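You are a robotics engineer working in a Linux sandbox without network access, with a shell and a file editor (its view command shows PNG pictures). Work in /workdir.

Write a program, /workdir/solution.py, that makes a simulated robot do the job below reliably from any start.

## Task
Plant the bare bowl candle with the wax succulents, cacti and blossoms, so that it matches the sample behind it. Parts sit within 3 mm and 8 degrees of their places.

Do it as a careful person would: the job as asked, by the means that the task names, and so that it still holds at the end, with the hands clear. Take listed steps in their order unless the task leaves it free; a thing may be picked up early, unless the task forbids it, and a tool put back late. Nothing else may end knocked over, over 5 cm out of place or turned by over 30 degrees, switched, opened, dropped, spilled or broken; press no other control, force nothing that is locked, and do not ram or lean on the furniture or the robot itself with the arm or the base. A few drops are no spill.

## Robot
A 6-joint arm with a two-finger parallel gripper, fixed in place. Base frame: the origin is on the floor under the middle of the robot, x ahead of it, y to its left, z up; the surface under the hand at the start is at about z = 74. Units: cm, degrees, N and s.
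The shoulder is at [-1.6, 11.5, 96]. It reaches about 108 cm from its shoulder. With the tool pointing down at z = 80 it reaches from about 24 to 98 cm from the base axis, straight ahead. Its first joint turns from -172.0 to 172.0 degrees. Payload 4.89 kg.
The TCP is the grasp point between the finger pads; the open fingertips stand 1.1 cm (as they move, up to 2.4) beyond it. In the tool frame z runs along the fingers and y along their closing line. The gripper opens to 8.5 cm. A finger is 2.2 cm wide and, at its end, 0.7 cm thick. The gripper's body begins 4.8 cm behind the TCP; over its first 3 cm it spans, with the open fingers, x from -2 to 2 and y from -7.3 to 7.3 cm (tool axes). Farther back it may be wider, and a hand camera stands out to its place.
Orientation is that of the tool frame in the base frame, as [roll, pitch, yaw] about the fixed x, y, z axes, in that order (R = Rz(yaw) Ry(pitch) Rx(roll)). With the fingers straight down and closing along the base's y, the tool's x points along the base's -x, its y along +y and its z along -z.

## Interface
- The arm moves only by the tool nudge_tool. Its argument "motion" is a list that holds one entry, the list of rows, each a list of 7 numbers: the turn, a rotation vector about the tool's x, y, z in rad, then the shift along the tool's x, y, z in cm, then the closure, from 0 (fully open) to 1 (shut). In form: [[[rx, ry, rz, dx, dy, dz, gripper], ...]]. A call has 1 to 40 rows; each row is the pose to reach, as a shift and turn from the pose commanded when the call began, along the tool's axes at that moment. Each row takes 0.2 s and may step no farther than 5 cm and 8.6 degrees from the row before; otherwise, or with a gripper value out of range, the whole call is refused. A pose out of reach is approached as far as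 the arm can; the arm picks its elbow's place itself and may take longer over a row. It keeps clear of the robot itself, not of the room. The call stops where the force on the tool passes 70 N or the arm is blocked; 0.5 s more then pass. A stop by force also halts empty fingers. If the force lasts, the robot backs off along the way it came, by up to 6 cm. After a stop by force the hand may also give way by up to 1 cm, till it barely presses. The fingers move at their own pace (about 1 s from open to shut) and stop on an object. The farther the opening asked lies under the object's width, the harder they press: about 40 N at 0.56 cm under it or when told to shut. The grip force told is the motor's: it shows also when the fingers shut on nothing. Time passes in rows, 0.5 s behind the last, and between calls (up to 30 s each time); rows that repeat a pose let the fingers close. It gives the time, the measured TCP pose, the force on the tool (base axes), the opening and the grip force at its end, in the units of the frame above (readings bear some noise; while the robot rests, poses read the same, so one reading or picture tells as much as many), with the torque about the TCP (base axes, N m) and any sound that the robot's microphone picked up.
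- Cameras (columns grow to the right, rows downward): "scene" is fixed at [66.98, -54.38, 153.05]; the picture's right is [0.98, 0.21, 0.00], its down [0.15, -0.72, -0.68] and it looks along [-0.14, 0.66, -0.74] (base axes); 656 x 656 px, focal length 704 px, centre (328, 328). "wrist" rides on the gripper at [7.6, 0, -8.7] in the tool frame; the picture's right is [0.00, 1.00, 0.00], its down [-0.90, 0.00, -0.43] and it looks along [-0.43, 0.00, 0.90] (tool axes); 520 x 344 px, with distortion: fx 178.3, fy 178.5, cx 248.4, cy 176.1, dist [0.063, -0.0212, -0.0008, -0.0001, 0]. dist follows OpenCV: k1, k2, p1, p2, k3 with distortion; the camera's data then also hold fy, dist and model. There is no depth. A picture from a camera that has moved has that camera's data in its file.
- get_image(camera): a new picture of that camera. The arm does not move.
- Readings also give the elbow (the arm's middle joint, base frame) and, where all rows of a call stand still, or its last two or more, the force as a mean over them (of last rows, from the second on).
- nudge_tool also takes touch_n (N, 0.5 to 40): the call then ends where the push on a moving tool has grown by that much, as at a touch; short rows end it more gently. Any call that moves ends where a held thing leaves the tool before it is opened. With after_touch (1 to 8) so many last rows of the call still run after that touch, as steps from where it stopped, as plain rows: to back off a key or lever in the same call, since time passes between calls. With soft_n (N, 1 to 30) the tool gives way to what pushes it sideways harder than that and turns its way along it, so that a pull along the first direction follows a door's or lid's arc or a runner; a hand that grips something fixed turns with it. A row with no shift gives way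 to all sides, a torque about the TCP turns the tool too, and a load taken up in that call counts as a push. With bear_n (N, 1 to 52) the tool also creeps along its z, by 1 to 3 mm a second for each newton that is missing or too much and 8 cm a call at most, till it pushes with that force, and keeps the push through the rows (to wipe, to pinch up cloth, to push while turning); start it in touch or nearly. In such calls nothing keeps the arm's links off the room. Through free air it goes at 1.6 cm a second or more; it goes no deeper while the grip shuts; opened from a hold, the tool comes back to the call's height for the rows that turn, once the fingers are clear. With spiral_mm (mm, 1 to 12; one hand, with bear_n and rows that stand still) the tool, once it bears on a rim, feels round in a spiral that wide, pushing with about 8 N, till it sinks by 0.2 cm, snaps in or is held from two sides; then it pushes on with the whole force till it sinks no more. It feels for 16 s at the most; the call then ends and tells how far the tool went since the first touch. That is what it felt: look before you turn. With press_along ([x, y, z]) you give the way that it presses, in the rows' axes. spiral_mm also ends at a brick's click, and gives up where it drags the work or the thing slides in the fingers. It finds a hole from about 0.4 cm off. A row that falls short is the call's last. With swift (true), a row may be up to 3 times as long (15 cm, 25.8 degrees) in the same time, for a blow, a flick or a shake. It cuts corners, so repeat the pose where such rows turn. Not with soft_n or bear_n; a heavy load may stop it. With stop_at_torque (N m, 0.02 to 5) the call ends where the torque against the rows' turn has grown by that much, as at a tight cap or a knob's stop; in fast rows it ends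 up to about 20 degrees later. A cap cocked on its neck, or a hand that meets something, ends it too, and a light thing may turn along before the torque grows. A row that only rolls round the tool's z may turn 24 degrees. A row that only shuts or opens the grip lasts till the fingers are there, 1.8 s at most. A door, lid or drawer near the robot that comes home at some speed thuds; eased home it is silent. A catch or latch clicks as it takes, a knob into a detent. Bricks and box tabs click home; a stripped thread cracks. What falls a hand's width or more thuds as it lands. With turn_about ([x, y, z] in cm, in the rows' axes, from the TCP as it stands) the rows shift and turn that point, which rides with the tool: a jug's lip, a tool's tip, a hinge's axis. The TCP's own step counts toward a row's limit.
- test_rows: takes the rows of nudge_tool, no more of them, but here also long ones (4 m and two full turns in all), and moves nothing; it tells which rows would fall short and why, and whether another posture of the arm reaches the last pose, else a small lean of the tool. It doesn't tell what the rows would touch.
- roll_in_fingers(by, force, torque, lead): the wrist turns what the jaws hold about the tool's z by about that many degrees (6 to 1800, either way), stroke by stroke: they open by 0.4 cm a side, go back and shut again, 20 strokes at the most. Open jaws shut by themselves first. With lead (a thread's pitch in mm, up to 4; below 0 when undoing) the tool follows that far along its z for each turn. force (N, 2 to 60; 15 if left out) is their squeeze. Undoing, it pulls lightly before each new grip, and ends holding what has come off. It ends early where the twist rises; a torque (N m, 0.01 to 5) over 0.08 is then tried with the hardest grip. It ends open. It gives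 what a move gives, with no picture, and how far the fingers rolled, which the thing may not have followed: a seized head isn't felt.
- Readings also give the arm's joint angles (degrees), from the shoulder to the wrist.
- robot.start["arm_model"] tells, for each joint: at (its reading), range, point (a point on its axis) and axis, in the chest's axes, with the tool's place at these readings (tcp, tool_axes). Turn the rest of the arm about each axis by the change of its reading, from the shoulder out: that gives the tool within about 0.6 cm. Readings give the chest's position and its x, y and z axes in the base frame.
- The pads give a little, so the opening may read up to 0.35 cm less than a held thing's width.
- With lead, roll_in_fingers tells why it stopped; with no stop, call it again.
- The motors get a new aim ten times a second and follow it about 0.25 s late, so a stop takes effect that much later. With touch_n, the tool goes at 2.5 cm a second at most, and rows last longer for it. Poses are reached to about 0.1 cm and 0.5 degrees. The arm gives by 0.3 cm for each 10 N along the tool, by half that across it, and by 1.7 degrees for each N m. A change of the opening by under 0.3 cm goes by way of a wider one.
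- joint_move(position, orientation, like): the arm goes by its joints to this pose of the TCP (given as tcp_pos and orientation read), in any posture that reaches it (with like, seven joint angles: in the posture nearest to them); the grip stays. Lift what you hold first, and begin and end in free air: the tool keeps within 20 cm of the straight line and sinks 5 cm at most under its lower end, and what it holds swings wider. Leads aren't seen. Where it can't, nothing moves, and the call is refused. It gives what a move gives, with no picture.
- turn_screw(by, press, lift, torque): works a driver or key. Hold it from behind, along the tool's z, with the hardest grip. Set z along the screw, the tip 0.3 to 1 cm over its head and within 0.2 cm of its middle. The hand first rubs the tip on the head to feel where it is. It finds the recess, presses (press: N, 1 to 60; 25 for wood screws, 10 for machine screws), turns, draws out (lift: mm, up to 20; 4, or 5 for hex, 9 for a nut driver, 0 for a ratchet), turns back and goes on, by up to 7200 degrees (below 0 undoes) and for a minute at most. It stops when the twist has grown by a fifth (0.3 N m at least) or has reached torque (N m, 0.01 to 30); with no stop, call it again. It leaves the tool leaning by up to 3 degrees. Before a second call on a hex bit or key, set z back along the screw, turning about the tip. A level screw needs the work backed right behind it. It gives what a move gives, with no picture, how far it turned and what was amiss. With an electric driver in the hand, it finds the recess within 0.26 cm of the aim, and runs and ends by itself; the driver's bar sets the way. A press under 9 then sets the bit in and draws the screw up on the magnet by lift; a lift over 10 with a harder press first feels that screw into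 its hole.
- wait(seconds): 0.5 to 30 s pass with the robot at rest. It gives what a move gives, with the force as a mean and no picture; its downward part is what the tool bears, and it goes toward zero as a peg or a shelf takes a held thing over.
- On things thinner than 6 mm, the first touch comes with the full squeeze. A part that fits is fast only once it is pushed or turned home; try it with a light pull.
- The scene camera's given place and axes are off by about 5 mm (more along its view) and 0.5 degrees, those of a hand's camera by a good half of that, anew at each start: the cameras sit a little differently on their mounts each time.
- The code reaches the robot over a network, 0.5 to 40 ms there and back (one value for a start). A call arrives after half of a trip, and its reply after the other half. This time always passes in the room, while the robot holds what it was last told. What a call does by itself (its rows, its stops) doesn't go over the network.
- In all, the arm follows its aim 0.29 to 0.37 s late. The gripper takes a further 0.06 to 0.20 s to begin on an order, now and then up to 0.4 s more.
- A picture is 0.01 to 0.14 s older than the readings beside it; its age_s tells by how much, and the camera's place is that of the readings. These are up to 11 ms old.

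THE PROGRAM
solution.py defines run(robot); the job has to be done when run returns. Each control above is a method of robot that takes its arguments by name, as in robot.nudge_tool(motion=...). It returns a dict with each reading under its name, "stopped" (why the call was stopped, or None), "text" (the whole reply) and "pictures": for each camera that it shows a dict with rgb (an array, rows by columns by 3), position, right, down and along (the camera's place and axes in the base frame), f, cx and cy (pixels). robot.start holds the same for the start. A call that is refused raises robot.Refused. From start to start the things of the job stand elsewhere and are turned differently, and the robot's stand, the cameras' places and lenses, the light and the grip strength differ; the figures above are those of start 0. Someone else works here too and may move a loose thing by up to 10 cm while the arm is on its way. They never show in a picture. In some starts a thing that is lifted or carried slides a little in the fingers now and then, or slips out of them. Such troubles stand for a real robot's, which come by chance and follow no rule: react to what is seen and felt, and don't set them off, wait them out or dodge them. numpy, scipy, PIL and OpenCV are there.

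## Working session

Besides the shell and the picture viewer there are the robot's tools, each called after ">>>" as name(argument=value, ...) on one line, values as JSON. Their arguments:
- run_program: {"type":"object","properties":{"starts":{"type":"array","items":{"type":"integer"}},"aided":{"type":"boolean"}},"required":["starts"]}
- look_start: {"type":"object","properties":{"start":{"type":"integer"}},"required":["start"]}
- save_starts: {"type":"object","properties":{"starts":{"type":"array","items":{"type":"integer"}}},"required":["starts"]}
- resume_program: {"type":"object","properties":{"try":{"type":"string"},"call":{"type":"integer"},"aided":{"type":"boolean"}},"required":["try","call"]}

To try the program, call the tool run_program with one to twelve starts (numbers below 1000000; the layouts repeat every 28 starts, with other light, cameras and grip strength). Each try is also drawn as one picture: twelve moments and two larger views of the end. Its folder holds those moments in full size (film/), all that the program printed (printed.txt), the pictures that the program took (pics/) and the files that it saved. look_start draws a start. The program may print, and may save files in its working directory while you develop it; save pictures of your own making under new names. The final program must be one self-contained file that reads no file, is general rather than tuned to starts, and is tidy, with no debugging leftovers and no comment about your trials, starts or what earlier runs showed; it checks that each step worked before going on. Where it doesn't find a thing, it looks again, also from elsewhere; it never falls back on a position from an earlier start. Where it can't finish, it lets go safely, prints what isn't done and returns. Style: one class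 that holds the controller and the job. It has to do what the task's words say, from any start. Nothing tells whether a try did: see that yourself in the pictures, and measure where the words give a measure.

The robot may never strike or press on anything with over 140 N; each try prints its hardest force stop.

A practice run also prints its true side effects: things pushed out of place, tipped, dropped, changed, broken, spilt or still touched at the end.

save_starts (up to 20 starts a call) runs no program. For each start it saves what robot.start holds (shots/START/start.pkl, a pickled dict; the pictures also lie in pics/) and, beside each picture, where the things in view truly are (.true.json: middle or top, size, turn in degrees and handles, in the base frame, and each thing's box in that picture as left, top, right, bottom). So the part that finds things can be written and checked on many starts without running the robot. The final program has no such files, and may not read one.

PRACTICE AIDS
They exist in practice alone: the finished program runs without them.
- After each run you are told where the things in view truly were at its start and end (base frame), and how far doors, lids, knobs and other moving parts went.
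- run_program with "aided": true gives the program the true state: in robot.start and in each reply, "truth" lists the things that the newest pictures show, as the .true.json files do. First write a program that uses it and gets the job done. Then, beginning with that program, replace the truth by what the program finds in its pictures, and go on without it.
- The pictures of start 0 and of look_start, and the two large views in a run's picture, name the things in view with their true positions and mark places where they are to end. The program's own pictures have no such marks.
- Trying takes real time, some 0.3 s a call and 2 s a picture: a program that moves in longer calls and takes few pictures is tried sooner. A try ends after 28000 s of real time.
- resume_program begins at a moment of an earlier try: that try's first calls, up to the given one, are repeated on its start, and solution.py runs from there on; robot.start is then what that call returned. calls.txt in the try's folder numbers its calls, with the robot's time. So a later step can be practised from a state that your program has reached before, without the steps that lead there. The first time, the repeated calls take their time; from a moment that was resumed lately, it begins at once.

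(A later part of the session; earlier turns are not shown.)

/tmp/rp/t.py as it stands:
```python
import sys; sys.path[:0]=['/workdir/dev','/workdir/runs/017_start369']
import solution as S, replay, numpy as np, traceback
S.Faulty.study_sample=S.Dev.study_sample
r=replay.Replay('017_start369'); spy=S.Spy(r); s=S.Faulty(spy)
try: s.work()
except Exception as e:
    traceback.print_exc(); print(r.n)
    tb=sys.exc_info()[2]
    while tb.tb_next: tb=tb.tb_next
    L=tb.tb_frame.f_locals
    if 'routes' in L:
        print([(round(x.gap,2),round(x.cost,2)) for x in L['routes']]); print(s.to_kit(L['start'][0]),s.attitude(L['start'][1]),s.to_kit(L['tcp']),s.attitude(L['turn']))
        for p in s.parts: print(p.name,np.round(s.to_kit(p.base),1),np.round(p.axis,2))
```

>>> run_program(starts=[539,541,544,545,546,547,548,549,552,555,557,558], aided=true)

```text
start 539: the program ran to its end; ended at 806 s after 482 calls; force stops 0; side effects: none; picture: runs/024_start539/film.png
truly, at the start (base frame, cm): green wax succulent middle [63.3, -13.0, 77.1], turned -90.0 degrees; purple wax succulent middle [63.3, 21.0, 77.0], turned -90.0 degrees; teal wax succulent middle [63.3, -22.0, 77.0], turned -90.0 degrees; pink wax ball cactus middle [51.7, 29.5, 77.9], turned 57.0 degrees; yellow wax succulent middle [55.3, 21.0, 77.0], turned -90.0 degrees; orange wax ball cactus middle [72.2, -22.0, 77.9], turned -2.0 degrees; red wax succulent middle [71.3, 30.0, 77.1], turned -90.0 degrees; blue wax succulent middle [55.3, -13.0, 77.1], turned -90.0 degrees; green wax column cactus middle [57.8, 26.6, 76.4], turned 102.0 degrees; pink wax blossom middle [71.3, 21.0, 76.7], turned -90.0 degrees; white wax blossom middle [55.3, -22.0, 76.7], turned -90.0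 degrees
truly, at the end (base frame, cm): green wax succulent middle [56.7, 1.5, 79.8], turned -89.0 degrees; purple wax succulent middle [60.3, -2.1, 79.7], turned -89.0 degrees; teal wax succulent middle [65.3, -2.1, 79.7], turned -90.0 degrees; pink wax ball cactus middle [68.9, 1.5, 81.0], turned 36.0 degrees; yellow wax succulent middle [69.0, 6.5, 79.7], turned -90.0 degrees; orange wax ball cactus middle [65.4, 10.1, 81.0], turned 65.0 degrees; red wax succulent middle [60.3, 10.1, 79.8], turned -89.0 degrees; blue wax succulent middle [56.8, 6.5, 79.8], turned -90.0 degrees; green wax column cactus middle [62.8, 4.0, 82.6], turned 90.0 degrees; pink wax blossom middle [62.8, 4.1, 85.9], turned -91.0 degrees; white wax blossom middle [68.8, 1.4, 82.7], turned -90.0 degrees; bare bowl candle middle [62.8, 4.0, 77.3], turned -90.0 degrees; bowl candle board middle [62.3, 4.0, 75.4], turned -90.0 degrees
All parts are planted as in the sample.

start 541: the program ran to its end; ended at 1066 s after 648 calls; force stops 0; side effects: none; picture: runs/024_start541/film.png
truly, at the start (base frame, cm): green wax succulent middle [63.3, -13.0, 77.1], turned -90.0 degrees; purple wax succulent middle [63.3, 21.0, 77.0], turned -90.0 degrees; teal wax succulent middle [65.6, -20.3, 76.2], turned -19.0 degrees; pink wax ball cactus middle [80.2, 24.8, 77.0], turned -113.0 degrees; yellow wax succulent middle [55.3, 21.0, 77.0], turned -90.0 degrees; orange wax ball cactus middle [71.1, -25.5, 77.9], turned -34.0 degrees; red wax succulent middle [73.3, 26.2, 76.7], turned -95.0 degrees; blue wax succulent middle [55.3, -13.0, 77.1], turned -90.0 degrees; green wax column cactus middle [60.1, 30.6, 76.4], turned -177.0 degrees; pink wax blossom middle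 [71.3, 21.0, 76.7], turned -90.0 degrees; white wax blossom middle [55.3, -22.0, 76.7], turned -90.0 degrees; bare bowl candle middle [62.8, 4.0, 77.3], turned -90.0 degrees
truly, at the end (base frame, cm): green wax succulent middle [56.8, 1.5, 79.8], turned -90.0 degrees; purple wax succulent middle [60.4, -2.1, 79.7], turned -90.0 degrees; teal wax succulent middle [65.3, -2.1, 79.7], turned -91.0 degrees; pink wax ball cactus middle [69.0, 1.5, 81.0], turned -167.0 degrees; yellow wax succulent middle [68.9, 6.5, 79.7], turned -90.0 degrees; orange wax ball cactus middle [65.4, 10.1, 81.0], turned -13.0 degrees; red wax succulent middle [60.4, 10.1, 79.8], turned -89.0 degrees; blue wax succulent middle [56.8, 6.5, 79.8], turned -92.0 degrees; green wax column cactus middle [62.9, 4.0, 82.6], turned -38.0 degrees; pink wax blossom middle [62.9, 4.0, 85.9], turned -114.0 degrees; white wax blossom middle [69.0, 1.4, 82.7], turned -89.0 degrees; bare bowl candle middle [62.8, 4.0, 77.3], turned -90.0 degrees; bowl candle board middle [62.3, 4.0, 75.4], turned -90.0 degrees
Not as in the sample: pink blossom

start 544: the program ran to its end; ended at 948 s after 558 calls; force stops 0; side effects: none; picture: runs/024_start544/film.png
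truly, at the start (base frame, cm): green wax succulent middle [63.3, -8.0, 77.1], turned -90.0 degrees; purple wax succulent middle [63.3, 26.0, 77.0], turned -90.0 degrees; teal wax succulent middle [63.3, -17.0, 77.0], turned -90.0 degrees; pink wax ball cactus middle [64.6, 42.2, 76.4], turned 62.0 degrees; yellow wax succulent middle [57.6, 27.6, 76.2], turned 111.0 degrees; orange wax ball cactus middle [72.7, -18.7, 77.9], turned 72.0 degrees; red wax succulent middle [71.3, 35.0, 77.1], turned -90.0 degrees; blue wax succulent middle [55.3, -8.0, 77.1], turned -90.0 degrees; green wax column cactus middle [46.0, 23.6, 78.6], turned 118.0 degrees; pink wax blossom middle [71.3, 26.0, 76.7], turned -90.0 degrees; white wax blossom middle [55.3, -17.0, 76.7], turned -90.0 degrees; bare bowl candle middle [62.8, 9.0, 77.3], turned -90.0 degrees; bowl candle board middle [62.3, 9.0, 75.4], turned -90.0 degrees; sample bowl candle middle [88.8, 12.8, 81.7], turned -91.0 degrees
truly, at the end (base frame, cm): green wax succulent middle [56.7, 6.5, 79.8], turned -91.0 degrees; purple wax succulent middle [60.3, 2.9, 79.7], turned -91.0 degrees; teal wax succulent middle [65.4, 2.9, 79.7], turned -89.0 degrees; pink wax ball cactus middle [68.9, 6.5, 81.0], turned 167.0 degrees; yellow wax succulent middle [68.9, 11.5, 79.7], turned -90.0 degrees; orange wax ball cactus middle [65.4, 15.2, 81.0], turned 116.0 degrees; red wax succulent middle [60.2, 15.1, 79.8], turned -90.0 degrees; blue wax succulent middle [56.7, 11.5, 79.8], turned -90.0 degrees; green wax column cactus middle [62.8, 9.0, 82.6], turned 90.0 degrees; pink wax blossom middle [62.8, 9.1, 85.9], turned -89.0 degrees; white wax blossom middle [68.9, 6.5, 82.7], turned -89.0 degrees; bare bowl candle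 middle [62.8, 9.0, 77.3], turned -90.0 degrees; bowl candle board middle [62.3, 9.0, 75.4], turned -90.0 degrees
All parts are planted as in the sample.

start 545: the program ran to its end; ended at 1202 s after 682 calls; force stops 0; side effects: none; picture: runs/024_start545/film.png
truly, at the start (base frame, cm): green wax succulent middle [64.4, -10.7, 76.2], turned -45.0 degrees; purple wax succulent middle [65.0, 23.7, 76.2], turned 48.0 degrees; teal wax succulent middle [63.3, -17.0, 77.0], turned -90.0 degrees; pink wax ball cactus middle [47.1, 31.9, 77.0], turned -54.0 degrees; yellow wax succulent middle [58.1, 26.3, 76.2], turned -160.0 degrees; orange wax ball cactus middle [47.7, -2.7, 77.0], turned -98.0 degrees; red wax succulent middle [69.5, 31.8, 76.7], turned 69.0 degrees; blue wax succulent middle [55.3, -8.0, 77.1], turned -90.0 degrees; green wax column cactus middle [63.1, 41.6, 76.4], turned -111.0 degrees; pink wax blossom middle [71.3, 26.0, 76.7], turned -90.0 degrees; white wax blossom middle [55.3, -17.0, 76.7], turned -90.0 degrees
truly, at the end (base frame, cm): green wax succulent middle [56.7, 6.5, 79.8], turned -88.0 degrees; purple wax succulent middle [60.3, 2.8, 79.7], turned -90.0 degrees; teal wax succulent middle [65.3, 2.9, 79.7], turned -90.0 degrees; pink wax ball cactus middle [68.9, 6.4, 81.0], turned -90.0 degrees; yellow wax succulent middle [69.0, 11.4, 79.7], turned -90.0 degrees; orange wax ball cactus middle [65.4, 15.0, 81.0], turned -63.0 degrees; red wax succulent middle [60.4, 15.1, 79.8], turned -89.0 degrees; blue wax succulent middle [56.8, 11.5, 79.8], turned -90.0 degrees; green wax column cactus middle [62.8, 9.0, 82.6], turned -63.0 degrees; pink wax blossom middle [62.9, 8.9, 85.9], turned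 -88.0 degrees; white wax blossom middle [68.9, 6.3, 82.7], turned -67.0 degrees; bare bowl candle middle [62.8, 9.0, 77.3], turned -90.0 degrees; bowl candle board middle [62.3, 9.0, 75.4], turned -90.0 degrees
All parts are planted as in the sample.

start 546: the program ran to its end; ended at 1004 s after 569 calls; force stops 0; side effects: none; picture: runs/024_start546/film.png
truly, at the start (base frame, cm): green wax succulent middle [68.3, -28.0, 77.1], turned -90.0 degrees; purple wax succulent middle [68.3, 6.0, 77.0], turned -90.0 degrees; teal wax succulent middle [68.3, -37.0, 77.0], turned -90.0 degrees; pink wax ball cactus middle [85.8, 16.5, 77.0], turned -140.0 degrees; yellow wax succulent middle [60.3, 6.0, 77.0], turned -90.0 degrees; orange wax ball cactus middle [81.0, -28.6, 77.0], turned 4.0 degrees; red wax succulent middle [74.6, 11.1, 76.7], turned 31.0 degrees; blue wax succulent middle [65.8, -22.4, 76.7], turned -55.0 degrees; green wax column cactus middle [64.8, 19.7, 76.4], turned -58.0 degrees; pink wax blossom middle [76.3, 6.0, 76.7], turned -90.0 degrees; white wax blossom middle [60.3, -37.0, 76.7], turned -90.0 degrees; bare bowl candle middle [67.8, -11.0, 77.3], turned -90.0 degrees; bowl candle board middle [67.3, -11.0, 75.4], turned -90.0 degrees
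truly, at the end (base frame, cm): green wax succulent middle [61.7, -13.5, 79.8], turned -89.0 degrees; purple wax succulent middle [65.3, -17.0, 79.7], turned -90.0 degrees; teal wax succulent middle [70.4, -17.0, 79.7], turned -90.0 degrees; pink wax ball cactus middle [73.9, -13.5, 81.0], turned -141.0 degrees; yellow wax succulent middle [73.9, -8.4, 79.7], turned -87.0 degrees; orange wax ball cactus middle [70.2, -4.9, 81.0], turned 14.0 degrees; red wax succulent middle [65.3, -4.9, 79.8], turned -92.0 degrees; blue wax succulent middle [61.7, -8.5, 79.8], turned -89.0 degrees; green wax column cactus middle [67.7, -11.0, 82.6], turned -167.0 degrees; pink wax blossom middle [67.8, -11.0, 85.9], turned -114.0 degrees; white wax blossom middle [73.8, -13.6, 82.7], turned -91.0 degrees; bare bowl candle middle [67.8, -11.0, 77.3], turned -90.0 degrees; bowl candle board middle [67.3, -11.0, 75.4], turned -90.0 degrees
All parts are planted as in the sample.

start 547: the program ran to its end; ended at 936 s after 564 calls; force stops 0; side effects: none; picture: runs/024_start547/film.png
truly, at the start (base frame, cm): green wax succulent middle [63.3, -18.0, 77.1], turned -90.0 degrees; purple wax succulent middle [63.8, 18.8, 76.2], turned -76.0 degrees; teal wax succulent middle [63.3, -27.0, 77.0], turned -90.0 degrees; pink wax ball cactus middle [68.6, 34.8, 77.0], turned 154.0 degrees; yellow wax succulent middle [55.3, 15.9, 77.0], turned -90.0 degrees; orange wax ball cactus middle [75.7, -15.9, 77.0], turned -89.0 degrees; red wax succulent middle [71.3, 25.0, 77.1], turned -90.0 degrees; blue wax succulent middle [55.3, -18.0, 77.1], turned -90.0 degrees; green wax column cactus middle [54.0, 19.7, 76.4], turned 70.0 degrees; pink wax blossom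 middle [71.3, 16.0, 76.7], turned -90.0 degrees; white wax blossom middle [55.3, -27.0, 76.7], turned -90.0 degrees; bare bowl candle middle [62.8, -1.0, 77.3], turned -90.0 degrees; bowl candle board middle [62.3, -1.0, 75.4], turned -90.0 degrees; sample bowl candle middle [89.2, 5.2, 81.7], turned -88.0 degrees
truly, at the end (base frame, cm): green wax succulent middle [56.7, -3.5, 79.8], turned -89.0 degrees; purple wax succulent middle [60.3, -7.1, 79.7], turned -90.0 degrees; teal wax succulent middle [65.3, -7.2, 79.7], turned -91.0 degrees; pink wax ball cactus middle [68.9, -3.6, 81.0], turned 117.0 degrees; yellow wax succulent middle [69.0, 1.5, 79.7], turned -89.0 degrees; orange wax ball cactus middle [65.4, 5.0, 81.0], turned -90.0 degrees; red wax succulent middle [60.3, 5.1, 79.8], turned -89.0 degrees; blue wax succulent middle [56.7, 1.5, 79.8], turned -90.0 degrees; green wax column cactus middle [62.8, -1.0, 82.6], turned 142.0 degrees; pink wax blossom middle [62.7, -1.1, 85.9], turned -90.0 degrees; white wax blossom middle [68.9, -3.7, 82.7], turned -90.0 degrees; bare bowl candle middle [62.8, -1.0, 77.3], turned -90.0 degrees; bowl candle board middle [62.3, -1.0, 75.4], turned -90.0 degrees
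All parts are planted as in the sample.

start 548: the program ran to its end; ended at 780 s after 464 calls; force stops 0; side effects: none; picture: runs/024_start548/film.png
truly, at the start (base frame, cm): green wax succulent middle [73.3, -43.0, 77.1], turned -90.0 degrees; purple wax succulent middle [70.8, -9.9, 76.2], turned 140.0 degrees; teal wax succulent middle [73.3, -52.0, 77.0], turned -90.0 degrees; pink wax ball cactus middle [68.7, 7.0, 77.9], turned -26.0 degrees; yellow wax succulent middle [65.3, -9.0, 77.0], turned -90.0 degrees; orange wax ball cactus middle [83.8, -47.7, 77.9], turned 121.0 degrees; red wax succulent middle [81.3, 0.0, 77.1], turned -90.0 degrees; blue wax succulent middle [65.3, -43.0, 77.1], turned -90.0 degrees; green wax column cactus middle [57.3, -23.4, 78.6], turned 60.0 degrees; pink wax blossom middle [81.3, -9.0, 76.7], turned -90.0 degrees; white wax blossom middle [65.3, -52.0, 76.7], turned -90.0 degrees; bare bowl candle middle [72.8, -26.0, 77.3], turned -90.0 degrees; bowl candle board middle [72.3, -26.0, 75.4], turned -90.0 degrees
truly, at the end (base frame, cm): green wax succulent middle [66.8, -28.5, 79.8], turned -90.0 degrees; purple wax succulent middle [70.3, -32.1, 79.7], turned -90.0 degrees; teal wax succulent middle [75.4, -32.1, 79.7], turned -90.0 degrees; pink wax ball cactus middle [78.9, -28.6, 81.0], turned 15.0 degrees; yellow wax succulent middle [79.0, -23.5, 79.7], turned -90.0 degrees; orange wax ball cactus middle [75.4, -19.9, 81.0], turned 141.0 degrees; red wax succulent middle [70.3, -19.9, 79.8], turned -92.0 degrees; blue wax succulent middle [66.8, -23.5, 79.8], turned -90.0 degrees; green wax column cactus middle [72.8, -26.0, 82.6], turned 65.0 degrees; pink wax blossom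 middle [72.9, -26.0, 85.9], turned -90.0 degrees; white wax blossom middle [78.9, -28.7, 82.7], turned -91.0 degrees; bare bowl candle middle [72.8, -26.0, 77.3], turned -90.0 degrees; bowl candle board middle [72.3, -26.0, 75.4], turned -90.0 degrees
All parts are planted as in the sample.

start 549: the program ran to its end; ended at 877 s after 539 calls; force stops 0; side effects: none; picture: runs/024_start549/film.png
truly, at the start (base frame, cm): green wax succulent middle [73.3, -23.0, 77.1], turned -90.0 degrees; purple wax succulent middle [73.3, 11.0, 77.0], turned -90.0 degrees; teal wax succulent middle [73.3, -32.0, 77.0], turned -90.0 degrees; pink wax ball cactus middle [90.5, 19.1, 77.0], turned 132.0 degrees; yellow wax succulent middle [65.3, 11.0, 77.0], turned -90.0 degrees; orange wax ball cactus middle [84.3, -24.4, 77.9], turned 141.0 degrees; red wax succulent middle [81.1, 14.4, 76.7], turned 148.0 degrees; blue wax succulent middle [65.3, -23.0, 77.1], turned -90.0 degrees; green wax column cactus middle [58.8, 17.7, 78.6], turned -118.0 degrees; pink wax blossom middle [81.3, 10.9, 76.7], turned -89.0 degrees; white wax blossom middle [65.3, -32.0, 76.7], turned -90.0 degrees
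truly, at the end (base frame, cm): green wax succulent middle [66.8, -8.6, 79.8], turned -90.0 degrees; purple wax succulent middle [70.4, -12.1, 79.7], turned -90.0 degrees; teal wax succulent middle [75.4, -12.1, 79.7], turned -90.0 degrees; pink wax ball cactus middle [79.0, -8.5, 81.0], turned 142.0 degrees; yellow wax succulent middle [78.9, -3.4, 79.7], turned -90.0 degrees; orange wax ball cactus middle [75.4, 0.1, 81.0], turned 90.0 degrees; red wax succulent middle [70.3, 0.1, 79.8], turned -90.0 degrees; blue wax succulent middle [66.8, -3.4, 79.8], turned -90.0 degrees; green wax column cactus middle [72.9, -6.0, 82.6], turned -141.0 degrees; pink wax blossom middle [72.9, -5.9, 85.9], turned -67.0 degrees; white wax blossom middle [79.1, -8.5, 82.7], turned -89.0 degrees; bare bowl candle middle [72.9, -6.0, 77.3], turned -90.0 degrees; bowl candle board middle [72.3, -6.0, 75.4], turned -90.0 degrees
All parts are planted as in the sample.

start 552: the program ran to its end; ended at 1041 s after 582 calls; force stops 0; side effects: none; picture: runs/024_start552/film.png
truly, at the start (base frame, cm): green wax succulent middle [71.3, 2.8, 76.8], turned -99.0 degrees; purple wax succulent middle [68.3, 31.0, 77.0], turned -90.0 degrees; teal wax succulent middle [68.3, -12.0, 77.0], turned -90.0 degrees; pink wax ball cactus middle [84.5, 41.3, 77.0], turned 63.0 degrees; yellow wax succulent middle [60.3, 31.0, 77.0], turned -90.0 degrees; orange wax ball cactus middle [61.0, -21.3, 77.0], turned 159.0 degrees; red wax succulent middle [74.9, 33.7, 76.9], turned 7.0 degrees; blue wax succulent middle [60.3, -3.0, 77.1], turned -90.0 degrees; green wax column cactus middle [52.6, 37.3, 78.6], turned -14.0 degrees; pink wax blossom middle [76.3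, 30.9, 76.7], turned -91.0 degrees; white wax blossom middle [60.3, -12.0, 76.7], turned -90.0 degrees; bare bowl candle middle [67.8, 14.0, 77.3], turned -90.0 degrees; bowl candle board middle [67.3, 14.0, 75.4], turned -90.0 degrees
truly, at the end (base frame, cm): green wax succulent middle [61.7, 11.5, 79.8], turned -89.0 degrees; purple wax succulent middle [65.3, 7.9, 79.7], turned -90.0 degrees; teal wax succulent middle [70.3, 7.8, 79.7], turned -90.0 degrees; pink wax ball cactus middle [73.9, 11.4, 81.0], turned 13.0 degrees; yellow wax succulent middle [73.9, 16.4, 79.7], turned -90.0 degrees; orange wax ball cactus middle [70.3, 20.0, 81.0], turned -89.0 degrees; red wax succulent middle [65.3, 20.1, 79.8], turned -91.0 degrees; blue wax succulent middle [61.7, 16.5, 79.8], turned -91.0 degrees; green wax column cactus middle [67.9, 14.0, 82.6], turned -39.0 degrees; pink wax blossom middle [68.0, 13.9, 85.9], turned -92.0 degrees; white wax blossom middle [73.8, 11.4, 82.7], turned -89.0 degrees; bare bowl candle middle [67.8, 14.0, 77.3], turned -90.0 degrees; bowl candle board middle [67.3, 14.0, 75.4], turned -90.0 degrees
All parts are planted as in the sample.

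start 555: the program ran to its end; ended at 955 s after 564 calls; force stops 0; side effects: none; picture: runs/024_start555/film.png
truly, at the start (base frame, cm): green wax succulent middle [49.7, -54.0, 77.1], turned -135.0 degrees; purple wax succulent middle [75.8, -28.0, 76.2], turned 150.0 degrees; teal wax succulent middle [43.3, -60.3, 77.0], turned -135.0 degrees; pink wax ball cactus middle [92.6, -26.9, 77.9], turned 112.0 degrees; yellow wax succulent middle [71.4, -23.5, 76.2], turned -18.0 degrees; orange wax ball cactus middle [61.8, -63.8, 77.0], turned -156.0 degrees; red wax succulent middle [85.8, -29.2, 77.1], turned -135.0 degrees; blue wax succulent middle [44.1, -48.3, 77.1], turned -135.0 degrees; green wax column cactus middle [69.4, -17.4, 76.4], turned -142.0 degrees; pink wax blossom middle [79.4, -35.6, 76.7], turned -135.0 degrees; white wax blossom middle [37.7, -54.7, 76.7], turned -135.0 degrees
truly, at the end (base frame, cm): green wax succulent middle [55.3, -39.0, 79.8], turned -136.0 degrees; purple wax succulent middle [55.2, -44.1, 79.7], turned -135.0 degrees; teal wax succulent middle [58.8, -47.7, 79.7], turned -135.0 degrees; pink wax ball cactus middle [63.9, -47.7, 81.0], turned 96.0 degrees; yellow wax succulent middle [67.5, -44.1, 79.7], turned -131.0 degrees; orange wax ball cactus middle [67.5, -39.0, 81.0], turned -135.0 degrees; red wax succulent middle [63.9, -35.5, 79.8], turned -135.0 degrees; blue wax succulent middle [58.8, -35.5, 79.8], turned -135.0 degrees; green wax column cactus middle [61.3, -41.6, 82.6], turned -160.0 degrees; pink wax blossom middle [61.3, -41.5, 85.9], turned -136.0 degrees; white wax blossom middle [63.9, -47.8, 82.7], turned -135.0 degrees; bare bowl candle middle [61.4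, -41.6, 77.3], turned -135.0 degrees; bowl candle board middle [61.0, -41.2, 75.4], turned -135.0 degrees
All parts are planted as in the sample.

start 557: the program ran to its end; ended at 761 s after 463 calls; force stops 0; side effects: none; picture: runs/024_start557/film.png
truly, at the start (base frame, cm): green wax succulent middle [73.3, -18.0, 77.1], turned -90.0 degrees; purple wax succulent middle [73.3, 16.0, 77.0], turned -90.0 degrees; teal wax succulent middle [73.3, -27.0, 77.0], turned -90.0 degrees; pink wax ball cactus middle [64.1, 28.5, 77.9], turned 17.0 degrees; yellow wax succulent middle [65.3, 16.0, 77.0], turned -90.0 degrees; orange wax ball cactus middle [56.9, -18.5, 77.0], turned 16.0 degrees; red wax succulent middle [79.4, 22.5, 76.7], turned -109.0 degrees; blue wax succulent middle [63.0, -16.6, 76.2], turned -116.0 degrees; green wax column cactus middle [57.8, 9.2, 78.6], turned -112.0 degrees; pink wax blossom middle [81.3, 16.0, 76.7], turned -90.0 degrees; white wax blossom middle [65.3, -27.0, 76.7], turned -90.0 degrees
truly, at the end (base frame, cm): green wax succulent middle [66.7, -3.5, 79.8], turned -87.0 degrees; purple wax succulent middle [70.3, -7.1, 79.7], turned -89.0 degrees; teal wax succulent middle [75.3, -7.1, 79.7], turned -90.0 degrees; pink wax ball cactus middle [78.9, -3.6, 81.0], turned 117.0 degrees; yellow wax succulent middle [78.9, 1.5, 79.7], turned -90.0 degrees; orange wax ball cactus middle [75.4, 5.1, 81.0], turned 14.0 degrees; red wax succulent middle [70.2, 5.1, 79.8], turned -85.0 degrees; blue wax succulent middle [66.7, 1.5, 79.8], turned -91.0 degrees; green wax column cactus middle [72.8, -1.0, 82.6], turned -115.0 degrees; pink wax blossom middle [72.8, -1.0, 85.9], turned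 -90.0 degrees; white wax blossom middle [78.9, -3.6, 82.7], turned 103.0 degrees; bare bowl candle middle [72.8, -1.0, 77.3], turned -90.0 degrees; bowl candle board middle [72.3, -1.0, 75.4], turned -90.0 degrees
All parts are planted as in the sample.

start 558: the program ran to its end; ended at 988 s after 596 calls; force stops 0; side effects: none; picture: runs/024_start558/film.png
truly, at the start (base frame, cm): green wax succulent middle [63.3, -8.0, 77.1], turned -90.0 degrees; purple wax succulent middle [65.7, 27.9, 76.2], turned 123.0 degrees; teal wax succulent middle [63.3, -17.0, 77.0], turned -90.0 degrees; pink wax ball cactus middle [83.7, 29.5, 75.9], turned -128.0 degrees; yellow wax succulent middle [55.3, 26.0, 77.0], turned -90.0 degrees; orange wax ball cactus middle [60.0, -24.1, 77.9], turned 11.0 degrees; red wax succulent middle [78.2, 34.5, 75.8], turned -153.0 degrees; blue wax succulent middle [55.3, -8.0, 77.1], turned -90.0 degrees; green wax column cactus middle [62.9, 37.8, 76.4], turned 98.0 degrees; pink wax blossom middle [71.3, 26.0, 76.7], turned -90.0 degrees; white wax blossom middle [55.3, -17.0, 76.7], turned -90.0 degrees
truly, at the end (base frame, cm): green wax succulent middle [56.7, 6.4, 79.8], turned -90.0 degrees; purple wax succulent middle [60.3, 2.9, 79.7], turned -92.0 degrees; teal wax succulent middle [65.4, 2.9, 79.7], turned -88.0 degrees; pink wax ball cactus middle [68.9, 6.4, 81.0], turned -117.0 degrees; yellow wax succulent middle [68.9, 11.5, 79.7], turned -90.0 degrees; orange wax ball cactus middle [65.4, 15.1, 81.0], turned 40.0 degrees; red wax succulent middle [60.3, 15.1, 79.8], turned -90.0 degrees; blue wax succulent middle [56.7, 11.5, 79.8], turned -92.0 degrees; green wax column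 cactus middle [62.9, 9.0, 82.6], turned 116.0 degrees; pink wax blossom middle [62.9, 9.1, 85.9], turned -89.0 degrees; white wax blossom middle [68.8, 6.4, 82.7], turned -88.0 degrees; bare bowl candle middle [62.8, 9.0, 77.3], turned -90.0 degrees; bowl candle board middle [62.3, 9.0, 75.4], turned -90.0 degrees
All parts are planted as in the sample.
```

```bash
cd /workdir; ls; ls runs | tail -15; cat build.sh; wc -l src/*.py
```

```text
build.sh
dev
mont.py
pics
runs
shots
solution.py
src
start0
tab.py
tab2.py
023_start525
023_start528
023_start530
024_start539
024_start541
024_start544
024_start545
024_start546
024_start547
024_start548
024_start549
024_start552
024_start555
024_start557
024_start558
#!/bin/bash
cd /workdir
tails=""; for t in "$@"; do tails="$tails dev/$t.py"; done
if [ -n "$1" ]; then cat $(ls src/*.py | grep -v 99_) $tails > solution.py; else cat src/*.py > solution.py; fi
cat $(ls src/*.py | grep -v 99_) > dev/core.py
python3 -c "import ast;ast.parse(open('solution.py').read())"
   36 src/10_head.py
   61 src/20_parts.py
  161 src/30_arm.py
  174 src/40_camera.py
   89 src/50_colour.py
  248 src/55_pose.py
  121 src/60_room.py
  142 src/70_plan.py
  391 src/80_job.py
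    4 src/99_run.py
 1427 total
```

```bash
cd /workdir; grep -n 'pink blossom' runs/024_start541/log.txt | cut -c1-220 | tail -40
```

```text
132: 470   794 seen pink blossom [8.52, 17.06, -2.9] tilt 0 err [0.06, 0.05, 0.04] true tilt 0
133: 472   797   SPIN pink blossom 0.0 err 0 [0.49, -0.32, 12.2]
135: 480   811   FAULT drop pink blossom [8.48, 17.01, 12.26]
139: 498   839 seen pink blossom [7.96, 18.99, -3.4] tilt 180 err [0.01, -0.02, 0.04] true tilt 180
146: 524   890 seen pink blossom [-19.98, 29.41, -5.2] tilt 0 err [-0.03, 0.03, -0.06] true tilt 0
147: 526   893   SPIN pink blossom 0.0 err -24 [0.29, 0.39, 12.33]
151: 544   928   SPIN pink blossom -2.0 err -26 [0.29, -0.41, 12.31]
159: 588   994 seen pink blossom [0.13, 0.03, 7.1] tilt 180 err [0.05, 0.03, -0.06] true tilt 0
161: 606  1014 seen pink blossom [0.12, 0.02, 6.2] tilt 0 err [0.05, 0.02, -0.06] true tilt 0
162: 608  1017   SPIN pink blossom -2.0 err -26 [0.24, -0.34, 12.28]
163: 620  1032 seen pink blossom [0.14, 0.03, 7.1] tilt 180 err [0.06, 0.03, -0.06] true tilt 0
165: 632  1045 seen pink blossom [0.11, 0.02, 6.2] tilt 0 err [0.04, 0.02, -0.06] true tilt 0
166: 634  1048   SPIN pink blossom 0.0 err -24 [0.37, -0.34, 12.34]
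167: 646  1062 seen pink blossom [0.13, 0.02, 7.1] tilt 180 err [0.06, 0.02, -0.06] true tilt 0
```

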